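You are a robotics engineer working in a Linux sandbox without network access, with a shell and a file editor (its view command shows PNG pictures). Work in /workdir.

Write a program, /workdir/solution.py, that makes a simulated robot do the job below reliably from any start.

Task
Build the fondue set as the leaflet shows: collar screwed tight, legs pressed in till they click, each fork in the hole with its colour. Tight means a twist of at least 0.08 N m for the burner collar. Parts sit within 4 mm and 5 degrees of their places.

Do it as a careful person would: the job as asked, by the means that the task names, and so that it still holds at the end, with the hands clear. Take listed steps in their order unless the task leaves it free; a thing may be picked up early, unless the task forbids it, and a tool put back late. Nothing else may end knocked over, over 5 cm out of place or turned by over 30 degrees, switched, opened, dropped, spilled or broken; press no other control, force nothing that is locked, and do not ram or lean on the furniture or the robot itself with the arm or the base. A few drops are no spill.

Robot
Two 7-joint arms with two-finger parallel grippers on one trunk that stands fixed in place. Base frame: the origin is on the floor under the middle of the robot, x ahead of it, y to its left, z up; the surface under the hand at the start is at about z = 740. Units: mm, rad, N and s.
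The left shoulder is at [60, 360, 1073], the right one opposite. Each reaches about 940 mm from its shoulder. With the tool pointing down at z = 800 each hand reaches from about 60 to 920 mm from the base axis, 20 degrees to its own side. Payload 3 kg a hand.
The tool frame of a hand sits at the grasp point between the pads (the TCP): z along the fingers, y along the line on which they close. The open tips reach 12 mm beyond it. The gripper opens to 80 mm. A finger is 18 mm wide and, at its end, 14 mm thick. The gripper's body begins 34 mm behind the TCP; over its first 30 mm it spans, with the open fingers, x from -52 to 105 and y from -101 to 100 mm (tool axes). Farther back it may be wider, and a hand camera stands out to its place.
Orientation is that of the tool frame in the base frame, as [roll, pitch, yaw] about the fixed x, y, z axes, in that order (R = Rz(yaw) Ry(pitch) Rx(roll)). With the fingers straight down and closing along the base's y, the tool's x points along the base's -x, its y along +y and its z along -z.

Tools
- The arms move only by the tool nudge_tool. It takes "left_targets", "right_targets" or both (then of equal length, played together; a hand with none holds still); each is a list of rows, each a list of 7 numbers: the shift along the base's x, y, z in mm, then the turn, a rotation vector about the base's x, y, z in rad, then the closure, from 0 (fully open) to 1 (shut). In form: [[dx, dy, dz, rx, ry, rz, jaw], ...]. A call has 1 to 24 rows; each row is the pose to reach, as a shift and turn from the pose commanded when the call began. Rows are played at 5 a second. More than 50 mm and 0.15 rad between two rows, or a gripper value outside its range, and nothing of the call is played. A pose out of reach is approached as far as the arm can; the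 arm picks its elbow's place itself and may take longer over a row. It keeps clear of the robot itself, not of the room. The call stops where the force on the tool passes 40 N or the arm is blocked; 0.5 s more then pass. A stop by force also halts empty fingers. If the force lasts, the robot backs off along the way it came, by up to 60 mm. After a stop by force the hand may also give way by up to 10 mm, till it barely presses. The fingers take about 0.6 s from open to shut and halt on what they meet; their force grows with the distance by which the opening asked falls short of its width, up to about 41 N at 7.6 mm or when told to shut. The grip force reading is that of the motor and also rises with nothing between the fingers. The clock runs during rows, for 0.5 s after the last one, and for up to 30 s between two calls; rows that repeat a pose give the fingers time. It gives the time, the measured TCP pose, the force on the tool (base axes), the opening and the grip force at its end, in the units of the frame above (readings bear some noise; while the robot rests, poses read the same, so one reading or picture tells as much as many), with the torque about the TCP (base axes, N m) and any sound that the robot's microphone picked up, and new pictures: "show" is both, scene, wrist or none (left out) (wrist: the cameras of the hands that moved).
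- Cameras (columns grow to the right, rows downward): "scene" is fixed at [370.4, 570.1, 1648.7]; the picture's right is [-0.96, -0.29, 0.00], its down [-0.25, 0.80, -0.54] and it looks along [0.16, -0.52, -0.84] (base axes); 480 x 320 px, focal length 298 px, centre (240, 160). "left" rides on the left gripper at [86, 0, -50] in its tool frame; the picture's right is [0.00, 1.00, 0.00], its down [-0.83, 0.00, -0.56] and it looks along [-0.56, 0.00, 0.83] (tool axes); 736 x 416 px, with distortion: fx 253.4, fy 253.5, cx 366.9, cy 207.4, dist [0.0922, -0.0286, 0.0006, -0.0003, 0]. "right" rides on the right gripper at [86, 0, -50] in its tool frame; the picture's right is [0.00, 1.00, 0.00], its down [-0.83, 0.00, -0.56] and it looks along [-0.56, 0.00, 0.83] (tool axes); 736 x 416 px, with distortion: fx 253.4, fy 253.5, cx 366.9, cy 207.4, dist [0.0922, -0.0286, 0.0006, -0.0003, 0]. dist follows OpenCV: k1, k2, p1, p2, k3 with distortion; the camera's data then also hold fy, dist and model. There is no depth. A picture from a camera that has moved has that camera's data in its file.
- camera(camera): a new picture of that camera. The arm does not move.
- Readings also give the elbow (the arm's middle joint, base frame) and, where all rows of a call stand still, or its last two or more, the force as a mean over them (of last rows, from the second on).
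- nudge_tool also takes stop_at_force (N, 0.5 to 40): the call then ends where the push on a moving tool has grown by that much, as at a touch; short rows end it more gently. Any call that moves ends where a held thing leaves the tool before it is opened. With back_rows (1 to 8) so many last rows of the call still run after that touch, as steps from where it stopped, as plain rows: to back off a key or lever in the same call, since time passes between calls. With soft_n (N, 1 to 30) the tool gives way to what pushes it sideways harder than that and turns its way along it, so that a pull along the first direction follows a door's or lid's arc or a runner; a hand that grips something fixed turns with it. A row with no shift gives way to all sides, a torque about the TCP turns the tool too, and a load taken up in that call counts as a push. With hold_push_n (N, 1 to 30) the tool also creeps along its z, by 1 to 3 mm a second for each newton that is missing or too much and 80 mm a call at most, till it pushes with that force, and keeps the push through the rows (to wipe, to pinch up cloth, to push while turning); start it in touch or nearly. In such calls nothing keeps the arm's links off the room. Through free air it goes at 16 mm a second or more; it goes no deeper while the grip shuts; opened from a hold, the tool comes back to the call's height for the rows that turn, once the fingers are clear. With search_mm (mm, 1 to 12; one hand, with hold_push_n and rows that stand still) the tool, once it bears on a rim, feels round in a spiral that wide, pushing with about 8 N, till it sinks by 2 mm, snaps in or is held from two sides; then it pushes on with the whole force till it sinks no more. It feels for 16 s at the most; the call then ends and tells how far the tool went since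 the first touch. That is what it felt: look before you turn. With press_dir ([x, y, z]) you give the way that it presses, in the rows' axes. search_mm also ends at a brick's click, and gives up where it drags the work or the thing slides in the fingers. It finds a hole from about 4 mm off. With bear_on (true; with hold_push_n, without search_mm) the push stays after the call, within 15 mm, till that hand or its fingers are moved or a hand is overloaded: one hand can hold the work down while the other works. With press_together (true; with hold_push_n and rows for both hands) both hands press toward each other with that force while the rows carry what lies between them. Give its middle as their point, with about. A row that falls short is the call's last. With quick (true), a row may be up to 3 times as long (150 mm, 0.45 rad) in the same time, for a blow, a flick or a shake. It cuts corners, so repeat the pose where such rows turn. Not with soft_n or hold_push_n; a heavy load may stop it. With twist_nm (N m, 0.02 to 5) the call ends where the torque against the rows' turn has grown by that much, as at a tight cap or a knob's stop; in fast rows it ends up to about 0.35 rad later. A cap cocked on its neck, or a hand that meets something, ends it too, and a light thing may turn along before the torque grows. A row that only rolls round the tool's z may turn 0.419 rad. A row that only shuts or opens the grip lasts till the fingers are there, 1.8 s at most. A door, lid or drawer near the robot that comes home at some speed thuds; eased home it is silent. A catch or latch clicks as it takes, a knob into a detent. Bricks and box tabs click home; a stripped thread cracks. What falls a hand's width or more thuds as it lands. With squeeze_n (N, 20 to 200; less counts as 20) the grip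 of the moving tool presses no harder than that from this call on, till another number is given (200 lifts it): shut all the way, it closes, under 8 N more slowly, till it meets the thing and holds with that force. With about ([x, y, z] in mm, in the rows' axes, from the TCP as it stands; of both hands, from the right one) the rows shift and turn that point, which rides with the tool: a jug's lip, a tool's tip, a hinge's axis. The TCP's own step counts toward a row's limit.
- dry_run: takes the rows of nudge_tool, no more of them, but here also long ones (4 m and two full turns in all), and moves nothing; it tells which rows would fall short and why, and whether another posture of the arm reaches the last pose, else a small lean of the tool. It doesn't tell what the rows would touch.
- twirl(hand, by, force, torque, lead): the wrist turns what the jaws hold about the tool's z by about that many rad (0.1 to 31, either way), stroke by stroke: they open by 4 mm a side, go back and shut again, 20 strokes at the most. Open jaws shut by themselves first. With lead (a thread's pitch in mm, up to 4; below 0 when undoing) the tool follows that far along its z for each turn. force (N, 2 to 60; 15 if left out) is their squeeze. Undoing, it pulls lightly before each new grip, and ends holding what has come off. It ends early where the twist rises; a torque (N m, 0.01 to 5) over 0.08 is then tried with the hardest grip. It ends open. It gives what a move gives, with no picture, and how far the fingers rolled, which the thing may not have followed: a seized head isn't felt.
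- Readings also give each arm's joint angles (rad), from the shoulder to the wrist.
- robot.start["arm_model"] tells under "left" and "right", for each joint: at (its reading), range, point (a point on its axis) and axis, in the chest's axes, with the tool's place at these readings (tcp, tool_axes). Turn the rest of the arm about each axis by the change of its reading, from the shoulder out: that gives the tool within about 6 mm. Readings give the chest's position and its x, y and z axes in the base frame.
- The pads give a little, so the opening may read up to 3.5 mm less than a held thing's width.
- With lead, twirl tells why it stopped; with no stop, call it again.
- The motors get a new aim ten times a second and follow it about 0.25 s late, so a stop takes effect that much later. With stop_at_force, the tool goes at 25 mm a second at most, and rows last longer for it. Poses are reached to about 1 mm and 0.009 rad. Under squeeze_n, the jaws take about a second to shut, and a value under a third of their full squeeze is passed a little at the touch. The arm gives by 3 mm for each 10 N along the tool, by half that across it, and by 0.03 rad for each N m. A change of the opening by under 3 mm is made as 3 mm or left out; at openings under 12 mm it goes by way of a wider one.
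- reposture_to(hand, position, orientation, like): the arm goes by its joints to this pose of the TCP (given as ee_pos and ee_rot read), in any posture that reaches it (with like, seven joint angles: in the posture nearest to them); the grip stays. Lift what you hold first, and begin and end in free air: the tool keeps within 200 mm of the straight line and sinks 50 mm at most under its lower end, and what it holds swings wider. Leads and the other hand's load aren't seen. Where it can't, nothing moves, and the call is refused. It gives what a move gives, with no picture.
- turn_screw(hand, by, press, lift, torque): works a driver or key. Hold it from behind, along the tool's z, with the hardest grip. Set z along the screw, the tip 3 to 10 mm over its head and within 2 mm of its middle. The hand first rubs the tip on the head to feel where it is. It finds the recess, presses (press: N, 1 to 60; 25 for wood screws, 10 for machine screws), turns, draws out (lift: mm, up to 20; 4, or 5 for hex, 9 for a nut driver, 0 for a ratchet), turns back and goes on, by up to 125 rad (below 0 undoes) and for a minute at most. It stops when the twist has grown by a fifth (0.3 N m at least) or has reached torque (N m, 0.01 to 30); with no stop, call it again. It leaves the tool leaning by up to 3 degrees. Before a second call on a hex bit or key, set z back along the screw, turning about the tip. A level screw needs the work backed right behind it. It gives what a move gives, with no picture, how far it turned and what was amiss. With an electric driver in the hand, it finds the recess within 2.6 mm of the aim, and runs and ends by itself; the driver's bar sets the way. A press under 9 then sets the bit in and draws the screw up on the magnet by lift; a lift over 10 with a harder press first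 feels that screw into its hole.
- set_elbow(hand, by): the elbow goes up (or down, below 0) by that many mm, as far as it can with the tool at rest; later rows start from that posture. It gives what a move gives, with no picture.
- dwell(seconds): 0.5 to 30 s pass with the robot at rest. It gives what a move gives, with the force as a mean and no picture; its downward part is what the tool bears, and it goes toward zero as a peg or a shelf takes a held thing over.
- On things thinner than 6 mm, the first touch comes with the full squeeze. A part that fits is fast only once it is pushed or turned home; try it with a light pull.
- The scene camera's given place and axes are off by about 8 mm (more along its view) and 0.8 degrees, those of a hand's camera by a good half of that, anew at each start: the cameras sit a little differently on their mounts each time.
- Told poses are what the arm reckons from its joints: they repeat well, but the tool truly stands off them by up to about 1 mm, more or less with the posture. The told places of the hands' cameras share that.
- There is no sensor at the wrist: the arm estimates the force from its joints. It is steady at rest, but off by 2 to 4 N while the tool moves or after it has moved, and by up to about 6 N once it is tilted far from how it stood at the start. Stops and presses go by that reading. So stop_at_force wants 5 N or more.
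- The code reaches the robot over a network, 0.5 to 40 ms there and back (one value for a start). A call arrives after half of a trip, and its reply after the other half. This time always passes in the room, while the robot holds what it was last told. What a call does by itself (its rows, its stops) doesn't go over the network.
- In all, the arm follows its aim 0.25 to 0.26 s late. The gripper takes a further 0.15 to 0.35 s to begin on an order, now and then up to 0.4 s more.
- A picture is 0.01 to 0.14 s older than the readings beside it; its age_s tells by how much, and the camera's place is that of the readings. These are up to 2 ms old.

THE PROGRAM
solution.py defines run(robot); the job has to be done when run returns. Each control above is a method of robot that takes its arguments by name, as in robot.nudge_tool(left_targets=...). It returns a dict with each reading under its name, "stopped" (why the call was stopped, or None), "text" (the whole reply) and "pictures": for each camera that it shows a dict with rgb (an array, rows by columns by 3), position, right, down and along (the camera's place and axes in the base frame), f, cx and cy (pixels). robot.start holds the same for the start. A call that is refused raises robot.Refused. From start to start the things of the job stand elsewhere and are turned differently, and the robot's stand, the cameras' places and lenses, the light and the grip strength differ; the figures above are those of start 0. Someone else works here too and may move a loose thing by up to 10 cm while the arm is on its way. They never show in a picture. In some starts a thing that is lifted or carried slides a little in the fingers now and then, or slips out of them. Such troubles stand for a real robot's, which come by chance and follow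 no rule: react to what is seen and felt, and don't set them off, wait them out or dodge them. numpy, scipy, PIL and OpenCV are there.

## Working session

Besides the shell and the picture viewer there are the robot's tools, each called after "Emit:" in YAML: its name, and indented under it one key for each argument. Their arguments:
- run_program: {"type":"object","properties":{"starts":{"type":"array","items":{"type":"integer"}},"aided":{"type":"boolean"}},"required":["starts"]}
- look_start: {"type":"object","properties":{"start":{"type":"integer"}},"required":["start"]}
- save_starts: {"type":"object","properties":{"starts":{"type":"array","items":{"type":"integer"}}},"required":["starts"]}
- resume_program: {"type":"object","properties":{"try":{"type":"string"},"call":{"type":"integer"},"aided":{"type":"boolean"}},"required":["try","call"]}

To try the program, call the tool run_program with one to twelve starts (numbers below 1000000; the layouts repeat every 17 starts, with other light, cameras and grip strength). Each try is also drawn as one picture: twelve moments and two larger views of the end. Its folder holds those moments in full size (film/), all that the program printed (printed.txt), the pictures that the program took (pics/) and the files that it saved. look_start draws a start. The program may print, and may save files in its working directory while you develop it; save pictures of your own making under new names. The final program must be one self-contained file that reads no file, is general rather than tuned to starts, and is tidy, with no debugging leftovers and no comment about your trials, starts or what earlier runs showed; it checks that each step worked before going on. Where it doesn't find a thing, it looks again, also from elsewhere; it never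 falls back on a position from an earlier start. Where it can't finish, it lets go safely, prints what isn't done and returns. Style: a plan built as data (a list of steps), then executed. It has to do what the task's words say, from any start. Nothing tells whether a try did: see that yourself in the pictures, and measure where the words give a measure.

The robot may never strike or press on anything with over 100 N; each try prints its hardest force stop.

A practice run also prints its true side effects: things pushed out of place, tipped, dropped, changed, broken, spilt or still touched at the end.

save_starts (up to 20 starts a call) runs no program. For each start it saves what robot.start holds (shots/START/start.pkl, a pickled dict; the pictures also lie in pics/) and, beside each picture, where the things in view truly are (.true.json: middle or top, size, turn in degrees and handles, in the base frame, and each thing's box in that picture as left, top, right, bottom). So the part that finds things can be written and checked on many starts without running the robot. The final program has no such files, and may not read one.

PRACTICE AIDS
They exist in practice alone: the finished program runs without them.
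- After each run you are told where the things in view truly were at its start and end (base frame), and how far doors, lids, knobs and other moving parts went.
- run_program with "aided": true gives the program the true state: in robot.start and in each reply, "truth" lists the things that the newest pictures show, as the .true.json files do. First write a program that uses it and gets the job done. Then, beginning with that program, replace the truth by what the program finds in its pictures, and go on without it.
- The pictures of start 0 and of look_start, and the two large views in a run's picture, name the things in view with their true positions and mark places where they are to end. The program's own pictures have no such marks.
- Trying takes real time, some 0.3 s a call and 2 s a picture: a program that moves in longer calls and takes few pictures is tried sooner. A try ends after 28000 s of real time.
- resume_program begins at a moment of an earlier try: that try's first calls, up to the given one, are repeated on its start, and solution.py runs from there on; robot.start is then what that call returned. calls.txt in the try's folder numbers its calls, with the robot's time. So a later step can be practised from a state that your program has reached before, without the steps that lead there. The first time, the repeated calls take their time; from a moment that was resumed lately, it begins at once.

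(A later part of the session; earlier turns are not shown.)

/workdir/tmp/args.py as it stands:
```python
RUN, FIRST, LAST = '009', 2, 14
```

Emit:
resume_program:
  try: "009_start0"
  call: 113
  aided: true

```text
start 0: the program ran to its end; ended at 603 s after 154 calls; force stops 0; side effects: none; picture: runs/013_start0/film.png
truly, at the start (base frame, mm): fondue board middle [667.0, -30.0, 761.0], turned -89.0 degrees; burner bowl middle [495.0, -261.0, 753.0], turned -99.0 degrees; fuel cup middle [461.0, -187.0, 756.0], turned -175.0 degrees; snuffer middle [471.0, -9.0, 753.0], turned -75.0 degrees; pot ring middle [518.0, -458.0, 748.0], turned -22.0 degrees; cheese pot middle [766.0, -388.0, 778.0], turned 90.0 degrees; fork rail middle [745.0, 340.0, 762.0], turned -177.0 degrees; red dipping fork middle [531.0, 318.0, 760.0], turned -95.0 degrees; yellow dipping fork middle [540.0, 420.0, 760.0], turned -95.0 degrees; green dipping fork middle [526.0, 250.0, 760.0], turned -95.0 degrees; blue dipping fork middle [537.0, 386.0, 760.0], turned -95.0 degrees; white dipping fork middle [529.0, 284.0, 760.0], turned -95.0 degrees; purple dipping fork middle [534.0, 352.0, 760.0], turned -95.0 degrees; pickle bowl middle [826.0, 214.0, 761.0], turned -136.0 degrees; pickle bowl middle [846.0, 87.0, 761.0], turned 131.0 degrees; pickle bowl middle [839.0, -168.0, 761.0], turned -43.0 degrees
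truly, at the end (base frame, mm): fondue board middle [673.0, -40.0, 761.0], turned -82.0 degrees; burner bowl middle [646.0, -45.0, 767.0], turned -82.0 degrees; snuffer middle [674.0, -40.0, 807.0], turned -111.0 degrees; pot ring middle [518.0, -458.0, 748.0], turned -22.0 degrees; cheese pot middle [766.0, -388.0, 778.0], turned 90.0 degrees; fork rail middle [745.0, 340.0, 762.0], turned -177.0 degrees; red dipping fork middle [531.0, 318.0, 760.0], turned -95.0 degrees; yellow dipping fork middle [540.0, 420.0, 760.0], turned -95.0 degrees; green dipping fork middle [526.0, 250.0, 760.0], turned -95.0 degrees; blue dipping fork middle [537.0, 386.0, 760.0], turned -95.0 degrees; white dipping fork middle [529.0, 284.0, 760.0], turned -95.0 degrees; purple dipping fork middle [534.0, 352.0, 760.0], turned -95.0 degrees; pickle bowl middle [826.0, 214.0, 761.0], turned -136.0 degrees; pickle bowl middle [610.0, -281.0, 761.0], turned 117.0 degrees; pickle bowl middle [839.0, -168.0, 761.0], turned -43.0 degrees; burner collar middle [674.0, -40.0, 787.0], turned -147.0 degrees
[208] stand leg: the left arm fell short
[262] stand leg: the left arm fell short
[267] stand leg: no hand can take it
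 1548, in run
    try: (globals().get('dev_run') or _run)(Proxy(robot))
  File "solution.py", line 1556, in dev_run
    carry_out(sc, step)
  File "solution.py", line 1523, in g
    r = f(*a, **k)
  File "solution.py", line 1434, in carry_out
    raise Trouble("gave up")
<run_path>.Trouble: gave up
```

```bash
cd /workdir; cat > dev/show.sh <<'EOF'
#!/bin/bash
# show.sh RUN [from call] [to call]: the log without routine pick fits
awk -F'[][]' -v a=${2:-0} -v b=${3:-99999} '/  pick /{p=1} /picked|!!/{p=0} !(p && /  fit / && $0 !~ / 0\.[0-3][0-9] d| -1.00 d/) && (($2>=a && $2<=b) || $0 !~ /^\[/)' /workdir/runs/$1*/log.txt | sed -E 's/ +/ /g; s/\[ /[/g' | cut -c1-${W:-230}
EOF
chmod +x dev/show.sh; dev/show.sh 013 130
```

```text
[130] r {'stop_at_force': 7} [667.7 -29.5 804.1] F [0.5 -1.6 -0.4] op 56.2 | stopped in row 8 
[130] inserted at [0.33 -0.64 7.74] F [0.5 -1.6 -0.4]
[131] twirl r {'by': 22, 'force': 20, 'torque': 0.15, 'lead': 3} [667.1 -30. 801.8] F [-0.2 0. 1.4] op 71.0 | fingers rolled: 9.512 / strokes: 6 / stopped: the twist at the wrist rose to the torque asked for
[133] fit burner collar x1 0.32 d [0.36 -2.39 3.45] [0.8 0.9 -5.5]
[133] === 3 snuffer t=348 real=102
[133] pick right [471. -9. 753.] cost 0.5 grip [0. 0. 24.] z [0. 0. -1.] q [0.71 0.31 0. 2.26 -0. 0.57 -1.39]
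[145] picked: op 15.9 F [-0.3 0.5 -0.8] M [-0.01 -0.07 0.06]
[145] insert
[148] fit snuffer x1 0.44 d [-0.25 0.01 0.24] [0. -0.4 0. ]
[148] fit board x1 0.51 d [-0.77 -0.61 -0.23] [-0.1 0.1 -0.5]
[148] fit base x1 0.25 d [-0.01 -0.15 0.09] [0. 0. -0.1]
[150] r {'stop_at_force': 7} [665.7 -31.1 817.7] F [0.9 0.1 1.3] op 15.9 | stopped in row 8 
[150] inserted at [0.5 0.03 1.62] F [0.9 0.1 1.3]
[153] fit snuffer x1 0.53 d [0.16 0.29 0.75] [0.6 0.1 -0. ]
[153] pick left [846. 87. 761.] cost 1.6 grip [0. 0. 39.] z [0.3 0. -0.96] q [0.3 1.04 0.03 1.02 0.16 0.82 -0.57]
[169] picked: op 52.9 F [-0.1 -0.3 -1.4] M [0.04 0.08 0.03]
[173] fit pickle bowl x1 0.63 d [0.07 0.17 0.28] [0.8 -0.1 -0.3]
[175] l {'stop_at_force': 6} [609.8 -280.2 779.6] F [0.1 -0.7 3.3] op 52.9 | stopped in row 6 
[177] === 4 stand leg t=428 real=226
[177] pick left [483. 54. 800.] cost 0.5 grip [0. 0. 80.] z [0. 0. -1.] q [0.63 0.13 0. 2.31 -0. 0.7 -0.87]
[184] fit stand leg x1 -1.00 d [0. 0. 0.] [0. 0. 0.]
[187] picked: op 13.0 F [0.3 0.9 -1.7] M [0.06 0.08 -0.06]
[187] insert
[191] fit stand leg x1 0.81 d [0.82 0.13 -1.1 ] [0.2 -1.1 0. ]
[191] fit board x1 0.58 d [0.7 0.44 0.17] [0. -0.1 -0.1]
[191] fit base x1 0.59 d [0.03 0.03 0.06] [0. -0. 0.]
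[193] l {'stop_at_force': 7} [711.6 13.8 846. ] F [0. 1.6 0.6] op 13.0 | stopped in row 4 
[202] fit stand leg x3 0.76 d [-0.23 -0.17 1.23] [0.1 -0.5 -0. ]
[202] fit board x3 0.50 d [-0.37 -0.16 0.11] [-0.1 0.1 0.1]
[202] fit base x3 0.50 d [-0.01 -0. 0.02] [-0. 0. 0.]
[204] l {'stop_at_force': 7} [711.7 14.6 836.6] F [-1.2 1.2 2.4] op 13.0 | stopped in row 8 
[204] inserted at [-0.21 0.36 1.79] F [-1.2 1.2 2.4]
[205] l {'hold_push_n': 30} [711.6 14.9 835.2] F [-10.9 8.1 29.6] op 13.0 | heard: snap
[208] !! stand leg: the left arm fell short
[214] search stand leg 1 [0.74]
[214] search stand leg 1 [0.65]
[214] pick left [713. 17. 800.] cost 0.7 grip [0. 0. 80.] z [0. 0. -1.] q [0.48 0.74 0. 1.34 -0. 1.06 -0.83]
[228] picked: op 13.5 F [-1.4 0.8 -16.3] M [0.48 -0.78 -0.18]
[228] insert
[231] fit stand leg x1 0.78 d [0.89 0.05 -0.78] [-0.8 0.3 -0. ]
[231] fit board x1 0.09 d [-3.25 1.72 -0.13] [0.2 -0. -0.3]
[231] fit base x1 0.08 d [-1.7 1.33 -0.38] [0.1 -0. -0.6]
[233] l {'stop_at_force': 7} [709.3 13.9 829.6] F [-1.3 0.7 -10.9] op 13.2 | stopped in row 11 
[242] fit stand leg x3 0.77 d [-1.42 -0.68 -4.84] [-1.1 3.5 0. ]
[242] fit board x3 0.10 d [-2.26 2.36 1.35] [-0.5 0.2 -0.6]
[242] fit base x3 0.09 d [-2.32 0.94 0.92] [-0.2 0. -0.5]
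[248] fit stand leg x3 0.67 d [-1.14 -0.14 -0.3 ] [-0.3 2.4 0. ]
[248] fit board x3 0.11 d [3.55 0.57 1.19] [0.1 -0.3 -0.6]
[248] fit base x3 0.10 d [3.44 0.51 1.06] [0.1 -0.1 -0.5]
[256] fit stand leg x3 0.77 d [-0.29 -0.07 -0.33] [0.3 4. -0.1]
[256] fit board x3 0.06 d [0.19 -1.15 0.3 ] [-0.2 0.1 0.8]
[256] fit base x3 0.06 d [-0. -0.99 0.43] [-0.1 0. 0.9]
[258] l {'stop_at_force': 7} [710.4 16.8 835.2] F [-0.6 -0.1 -14.5] op 13.5 | stopped in row 6 
[258] inserted at [0.2 -0.22 5.43] F [-0.6 -0.1 -14.5]
[259] l {'hold_push_n': 30} [710.7 14.7 829.4] F [-11.8 11.2 13.8] op 13.5 | 
[262] !! stand leg: the left arm fell short
[267] search stand leg 1 [0.77]
[267] search stand leg 1 [0.66]
[267] !! stand leg: no hand can take it
[267] Traceback (most recent call last):
 File "solution.py", line 1548, in run
 try: (globals().get('dev_run') or _run)(Proxy(robot))
 File "solution.py", line 1556, in dev_run
 carry_out(sc, step)
 File "solution.py", line 1523, in g
 r = f(*a, **k)
 File "solution.py", line 1434, in carry_out
 raise Trouble("gave up")
<run_path>.Trouble: gave up

[267] END t=603 real=494
```

```bash
cd /workdir && ls && wc -l src/*.py dev/* && cat src/00_head.py src/10_parts.py
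```

```text
__pycache__
dev
pics
runs
shots
solution.py
src
start0
tmp
   111 src/00_head.py
   172 src/10_parts.py
   323 src/20_vision.py
   176 src/30_arm.py
   288 src/40_scene.py
   154 src/50_grips.py
   248 src/60_job.py
    37 dev/base0.py
     3 dev/build.sh
     0 dev/cal0.pkl
     8 dev/cals.pkl
    23 dev/cam0.py
     9 dev/e1.py
    30 dev/e2.py
    30 dev/e3.py
    29 dev/e4.py
    32 dev/e5.py
     6 dev/from.py
    78 dev/hook.py
    47 dev/lib.py
    22 dev/m1.py
    24 dev/m2.py
    27 dev/m3.py
    20 dev/m4.py
    26 dev/m5.py
    58 dev/meas.py
   379 dev/pos.pkl
    32 dev/replay.py
     6 dev/resume.sh
     3 dev/show.sh
    27 dev/t1.py
     8 dev/t10.py
    46 dev/t11.py
    16 dev/t12.py
    28 dev/t2.py
    13 dev/t3.py
    13 dev/t4.py
    17 dev/t5.py
     9 dev/t6.py
     9 dev/t7.py
    20 dev/t8.py
    10 dev/t9.py
     7 dev/v1.py
    15 dev/v2.py
     6 dev/v3.py
    15 dev/x1.py
  2660 total
"""Builds the fondue set in the order of its leaflet.

The hand cameras are calibrated on the board, every part is found by matching a model of its edges
and colours, and PLAN (at the end of the file) is then worked off step by step.
Lengths are in mm, angles in rad, forces in N. A pose is a 4 x 4 matrix.
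"""
from contextlib import suppress
from dataclasses import dataclass, field, replace
from functools import cached_property
from itertools import product

import cv2
import numpy as np
from scipy.spatial import cKDTree
from scipy.spatial.transform import Rotation

X, Y, Z = np.eye(3)


class Trouble(Exception):
    """An action did not come out as it should."""


# ------------------------------------------------------------------------------------------ geometry

def shift(x=0.0, y=0.0, z=0.0):
    """Translation; the arguments may be arrays, which gives a stack of poses."""
    offset = np.stack(np.broadcast_arrays(x, y, z), -1)
    pose = np.tile(np.eye(4), offset.shape[:-1] + (1, 1))
    pose[..., :3, 3] = offset
    return pose


def turn(axis, angle=1.0):
    """Rotation by the vector axis * angle; an array of angles gives a stack of poses."""
    vector = np.asarray(angle, float)[..., None] * np.asarray(axis, float)
    pose = np.tile(np.eye(4), vector.shape[:-1] + (1, 1))
    pose[..., :3, :3] = Rotation.from_rotvec(vector.reshape(-1, 3)).as_matrix().reshape(vector.shape + (3,))
    return pose


def inverse(pose):
    return np.linalg.inv(pose)


def apply(pose, points):
    return rotate(pose, points) + pose[..., None, :3, 3]


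def rotate(pose, vectors):
    return np.asarray(vectors) @ np.swapaxes(pose[..., :3, :3], -1, -2)


def spot(pose):
    return pose[..., :3, 3]


def length(vectors):
    return np.linalg.norm(vectors, axis=-1)


def unit(vectors):
    return vectors / np.maximum(length(vectors), 1e-9)[..., None]


def wrap(angle):
    return (angle + np.pi) % (2 * np.pi) - np.pi


def turn_between(start, end):
    """Rotation vector, in base axes, that takes one orientation to the other."""
    return Rotation.from_matrix(end[..., :3, :3] @ np.swapaxes(start[..., :3, :3], -1, -2)).as_rotvec()


def heading(pose):
    """The turn about the vertical that is left of a pose once its lean is taken out."""
    return np.arctan2(pose[..., 1, 0] - pose[..., 0, 1], pose[..., 0, 0] + pose[..., 1, 1])


def lean(pose):
    return np.arccos(np.clip(pose[..., 2, 2], -1, 1))


def nudged(pose, offset, rotation=(0, 0, 0), pivot=None):
    """The pose turned about a pivot (its own origin by default) and shifted, both in base axes."""
    pivot = spot(pose) if pivot is None else pivot
    return shift(*(pivot + offset)) @ turn(rotation) @ shift(*-pivot) @ pose


def spread_over(start, end, gap):
    return np.linspace(start, end, max(2, int(np.ceil(np.max(length(np.atleast_1d(np.subtract(end, start)))) / gap)) + 1))


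def box_skin(low, high, gap=5.0):
    """Points on the surface of a box."""
    grid = np.stack(np.meshgrid(*(spread_over(a, b, gap) for a, b in zip(low, high))), -1).reshape(-1, 3)
    return grid[(np.isclose(grid, low) | np.isclose(grid, high)).any(1)]


def hoop(radius, z, count, x=0.0, y=0.0, first=0.0):
    angle = first + np.arange(count) * 2 * np.pi / count
    return np.c_[x + radius * np.cos(angle), y + radius * np.sin(angle), np.full(count, float(z))]


def lathe_skin(*profile, gap=5.0):
    """Points on the surface that a profile of (radius, z) corners sweeps about the z axis."""
    outline = np.concatenate([spread_over(a, b, gap) for a, b in zip(profile, profile[1:])])
    return np.concatenate([hoop(r, z, int(2 * np.pi * r / gap) + 1) for r, z in outline])


DOWN = turn(Y, np.pi)


# --------------------------------------------------------------------------------------------- parts

def edge_rows(points, tangents, facing, limb, tone):
    """Edge points: place, direction, the way the face looks, a rod's radius, and which side is brighter.

    Seen from the camera, tone +1 means brighter on the right of the direction (outside a circle or rod).
    """
    count = len(points)
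    return np.c_[points, np.broadcast_to(tangents, (count, 3)), np.broadcast_to(facing, (count, 3)),
                 np.full(count, float(limb)), np.full(count, float(tone))]


def circle(radius, z, x=0.0, y=0.0, tone=0, half=0):
    """A level circle seen from above, or only its near (half=1) or far (half=-1) half."""
    radial = hoop(1, 0, int(np.clip(radius * 1.5, 8, 48)))
    return edge_rows(radial * radius + (x, y, z), np.cross(Z, radial), half * radial if half else Z, 0, tone)


def line(start, end, tone=0, facing=Z, limb=0.0, gap=5.0):
    marks = spread_over(np.array(start, float), end, gap)
    return edge_rows((marks[1:] + marks[:-1]) / 2, unit(marks[-1] - marks[0]), facing, limb, tone)


def rod(start, end, radius, tone=0, gap=5.0):
    """The two outlines of a cylinder, wherever they lie for the camera."""
    return np.r_[line(start, end, tone, 0, radius, gap), line(end, start, tone, 0, radius, gap)]


def post(radius, low, high, x=0.0, y=0.0, tone=0, gap=5.0):
    return rod((x, y, low), (x, y, high), radius, tone, gap)


def frame(x0, x1, y0, y1, z, tone=0, gap=8.0):
    corners = [(x0, y0, z), (x1, y0, z), (x1, y1, z), (x0, y1, z)]
    return np.concatenate([line(a, b, tone, gap=gap) for a, b in zip(corners, corners[1:] + corners[:1])])


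@dataclass(eq=False)
class Kind:
    """What a part looks like and how much room it takes, in its own frame."""
    name: str
    skin: np.ndarray
    outlines: list = ()
    swatches: list = ()             # (colour, points); a part without a hub is searched for by the first point
    rests: list = (np.eye(4),)      # its poses when it lies on a top at z = 0, the usual one first
    folds: int = 1                  # it looks the same so many times in a turn; 0 if it is round
    swing: float = np.pi            # how far it may be turned either way
    hub: int = 0                    # so many of its first outlines are round about z; it is searched for by those

    @cached_property
    def edges(self):
        return np.concatenate(self.outlines).astype(np.float32)

    @cached_property
    def middle(self):
        return (self.skin.min(0) + self.skin.max(0)) / 2

    @cached_property
    def radius(self):
        return length(self.skin - self.middle).max()


TABLE_LEVEL = 740.0
BOARD_TOP = 25.5
RECESS_DEPTH = 12.0
SOCKETS = [(x, y) for x in (45.3, -45.3) for y in (45.3, -45.3)]
BOWL_RECESSES = [(x, -135.0) for x in (66.0, 0.0, -66.0)]
PINS = [(-58, 10.5), (-58, -10.5), (-88, 145), (88, 145)]
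RAIL_HOLES = dict(zip(("red", "yellow", "green", "blue", "white", "purple"), np.arange(-65.0, 66, 26)))
LYING = turn(Y, -np.pi / 2)

BOARD = Kind(
    "board",
    np.concatenate([box_skin((-105, -175, -BOARD_TOP), (105, 175, 0))]
                   + [lathe_skin((3, 0), (3, 16)) + (x, y, 0) for x, y in PINS]),
    [circle(27.2, 0, tone=1), frame(-105, 105, -175, 175, 0, gap=10),
     np.concatenate([circle(25.2, 0, x, y, tone=1) for x, y in BOWL_RECESSES]),
     np.concatenate([circle(7.85, 0, x, y, tone=1) for x, y in SOCKETS]),
     np.concatenate([circle(4.0, 0, x, y, tone=1) for x, y in SOCKETS])],
    [("wood", [(x, y, 0) for y in (-165, 165, 0) for x in (-92, 92)]),
     ("table", [(x, y, -BOARD_TOP) for x, y in ((0, 205), (0, -205), (140, 100), (140, -100), (-130, 100), (-130, -100))])],
    [shift(z=BOARD_TOP)], hub=1)

BURNER = Kind(
    "burner bowl",
    np.concatenate([lathe_skin((0, 0), (26.4, 0), (26.4, 26)), box_skin((-62, -6, 13), (-26, 6, 16)),
                    box_skin((-85, -6.5, 13), (-62, 6.5, 26))]),
    [circle(26.4, 26), circle(23.2, 26, tone=1), post(26.4, 4, 24),
     line((-60, -6, 15.7), (-29, -6, 15.7), gap=4), line((-29, 6, 15.7), (-60, 6, 15.7), gap=4),
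     rod((-83, 0, 20), (-64, 0, 20), 6.9, tone=1, gap=3)],
    [("black", [(-73, 0, 24), (-79, 0, 24), (-67, 0, 24)]), ("light", [(-73, 22, 10), (-73, -22, 10), (-104, 0, 10)])], hub=2)

CUP = Kind(
    "fuel cup", lathe_skin((0, 0), (22, 0), (22, 33), (0, 33)),
    [circle(22, 33), circle(20.2, 33, tone=1), post(22, 4, 31)],
    [("blue", np.r_[[(0, 0, 33)], hoop(15, 33, 6)])], folds=0)

COLLAR = Kind(
    "burner collar", lathe_skin((29, 0), (29, 25), (12.5, 25)),
    [circle(28.6, 25), circle(12.5, 25, tone=1), post(29, 3, 20),
     np.concatenate([circle(2.3, 25, x, y, tone=1)[::2] for x, y, _ in hoop(20.7, 0, 12)])],
    [("dim", [(0, 0, 25)]), ("light", hoop(16, 25, 4))], folds=12)

SNUFFER = Kind(
    "snuffer", lathe_skin((0, 0), (11, 0), (11, 6), (17.4, 6), (17.4, 9), (8.2, 9), (8.2, 26), (0, 26)),
    [circle(17.4, 8.8), post(8.1, 10, 25, tone=1, gap=3), circle(7.8, 9.2, tone=1, half=1), circle(7.6, 25.4, tone=1, half=-1)],
    [("black", np.r_[[(0, 0, 22)], hoop(4, 24, 3)]), ("light", hoop(28, 5, 6))], folds=0)

LEG = Kind(
    "stand leg", lathe_skin((0, 0), (3, 0), (3, 10), (6.2, 10), (6.2, 95), (3, 95), (3, 107), (0, 107)),
    [post(6.2, 12, 93, tone=1), circle(6.0, 10, tone=1, half=1), circle(6.2, 95, tone=1, half=-1), post(3, 97, 106, gap=3)],
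    [("black", [(0, 0, z) for z in (52, 20, 36, 68, 84)])],
    [shift(z=7), shift(z=6.2) @ LYING], folds=0)

RING = Kind(
    "pot ring",
    np.concatenate([lathe_skin((44, 0), (76, 0), (76, 9), (44, 9), (44, 0))]
                   + [apply(turn(Z, k * np.pi / 2), box_skin((58, -6, 9), (66, 6, 17))) for k in range(4)]),
    [circle(75.8, 9, tone=1, half=-1), circle(75.9, 0, tone=1, half=1), circle(44, 9, tone=-1, half=1), circle(44, 0, tone=-1, half=-1),
     np.concatenate([circle(3.6, 9, x, y, tone=1) for x, y in SOCKETS])],
    [("black", hoop(60, 9, 8)), ("light", np.r_[hoop(25, 0, 3), hoop(95, 0, 4)])], folds=4, hub=4)

POT = Kind(
    "cheese pot",
    np.concatenate([lathe_skin((0, 0), (54, 0), (72, 25), (72, 70.5)),
                    apply(shift(72, 0, 55) @ turn(Y, 1.41), lathe_skin((10, 0), (10, 80), (0, 80)))]),
    [circle(72, 70.5), circle(69, 70.5, tone=-1), post(71.5, 45, 68), rod((84, 0, 57), (147, 0, 67.4), 10.4, tone=1, gap=4)],
    [("black", [(x, 0, 43 + x / 6) for x in (115, 95, 138)]), ("light", np.r_[[(115, 26, 60), (115, -26, 60)], hoop(40, 70, 5)])], hub=2)

BOWL = Kind(
    "pickle bowl", lathe_skin((0, 0), (24, 0), (24, 12), (28, 24), (28, 42)),
    [circle(27.8, 41), circle(24.9, 41, tone=1), post(28, 25, 40, gap=3), post(24.3, 2, 12, gap=4)],
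    [("beige", np.r_[[(0, 0, 42)], hoop(14, 42, 5)])], folds=0)

RAIL = Kind(
    "fork rail", box_skin((-100, -22, 0), (100, 22, 45)),
    [frame(-100, 100, -22, 22, 45),
     np.concatenate([circle(6.0, 45, x, y) for x in RAIL_HOLES.values() for y in (-13.5, 13.5)]),
     np.concatenate([circle(3.8, 45, x, tone=1) for x in RAIL_HOLES.values()]),
     circle(3.3, 45, -88, tone=1), circle(5.3, 45, 88, tone=1)],
    [(colour, [(x, -13.5, 45), (x, 13.5, 45)]) for colour, x in RAIL_HOLES.items()])


def fork(colour):
    swatches = [(colour, [(0, 0, z) for z in (200, 191, 209)]), ("black", [(0, 0, z) for z in (152, 128, 178)])]
    return Kind(
        colour + " fork", lathe_skin((3.5, 0), (3.5, 25), (1.5, 30), (1.5, 120), (6.5, 122), (6.5, 215), (0, 215)),
        [post(5.9, 126, 183, tone=1), post(6.15, 187, 213), circle(6.2, 185, half=1), circle(6.0, 214.7, half=-1),
         post(1.6, 30, 116, gap=7), post(3.3, 3, 21)],
        swatches[::-1] if colour == "white" else swatches, [shift(z=20) @ LYING, shift(z=6.5) @ LYING], folds=0)


FORKS = {colour: fork(colour) for colour in RAIL_HOLES}

LEAFLET = Kind(
    "leaflet", box_skin((0, -216, -3), (306, 216, 0), gap=7),
    [frame(0, 306, -216, 216, 0, gap=14), frame(13, 72, -178, -80, 0, tone=1, gap=6)],
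    [("wood", [(x, y, 0) for x in (20, 64) for y in (-105, -150)]), ("white", [(42, y, 0) for y in (-195, -62, 100)])],
    [turn(Y, -np.pi / 3)], swing=0.4)

BLOCK_HOLES = [shift(x, 0, 7) for x in (-54, -18, 18, 54)]
LEG_BLOCK = Kind(
    "leg block", box_skin((-72, -22, 0), (72, 22, 17)),
    [frame(-72, 72, -22, 22, 17)] + [LEG.edges + np.r_[spot(hole), np.zeros(8)] for hole in BLOCK_HOLES],
    [("black", [(x, 0, z) for z in (80, 35) for x in (-18, 54, -54, 18)]), ("wood", [(x, y, 17) for x in (-36, 36) for y in (-15, 15)])],
    swing=np.pi / 2)

FORK_IN_RACK = shift(141, 0, 20) @ LYING
FORK_RACK = Kind("fork rack", np.concatenate([box_skin((-42, -105, 0), (88, 105, 6))]
                                             + [box_skin((x, -105, 6), (x + 10, 105, 21)) for x in (-42, 78)]))
```

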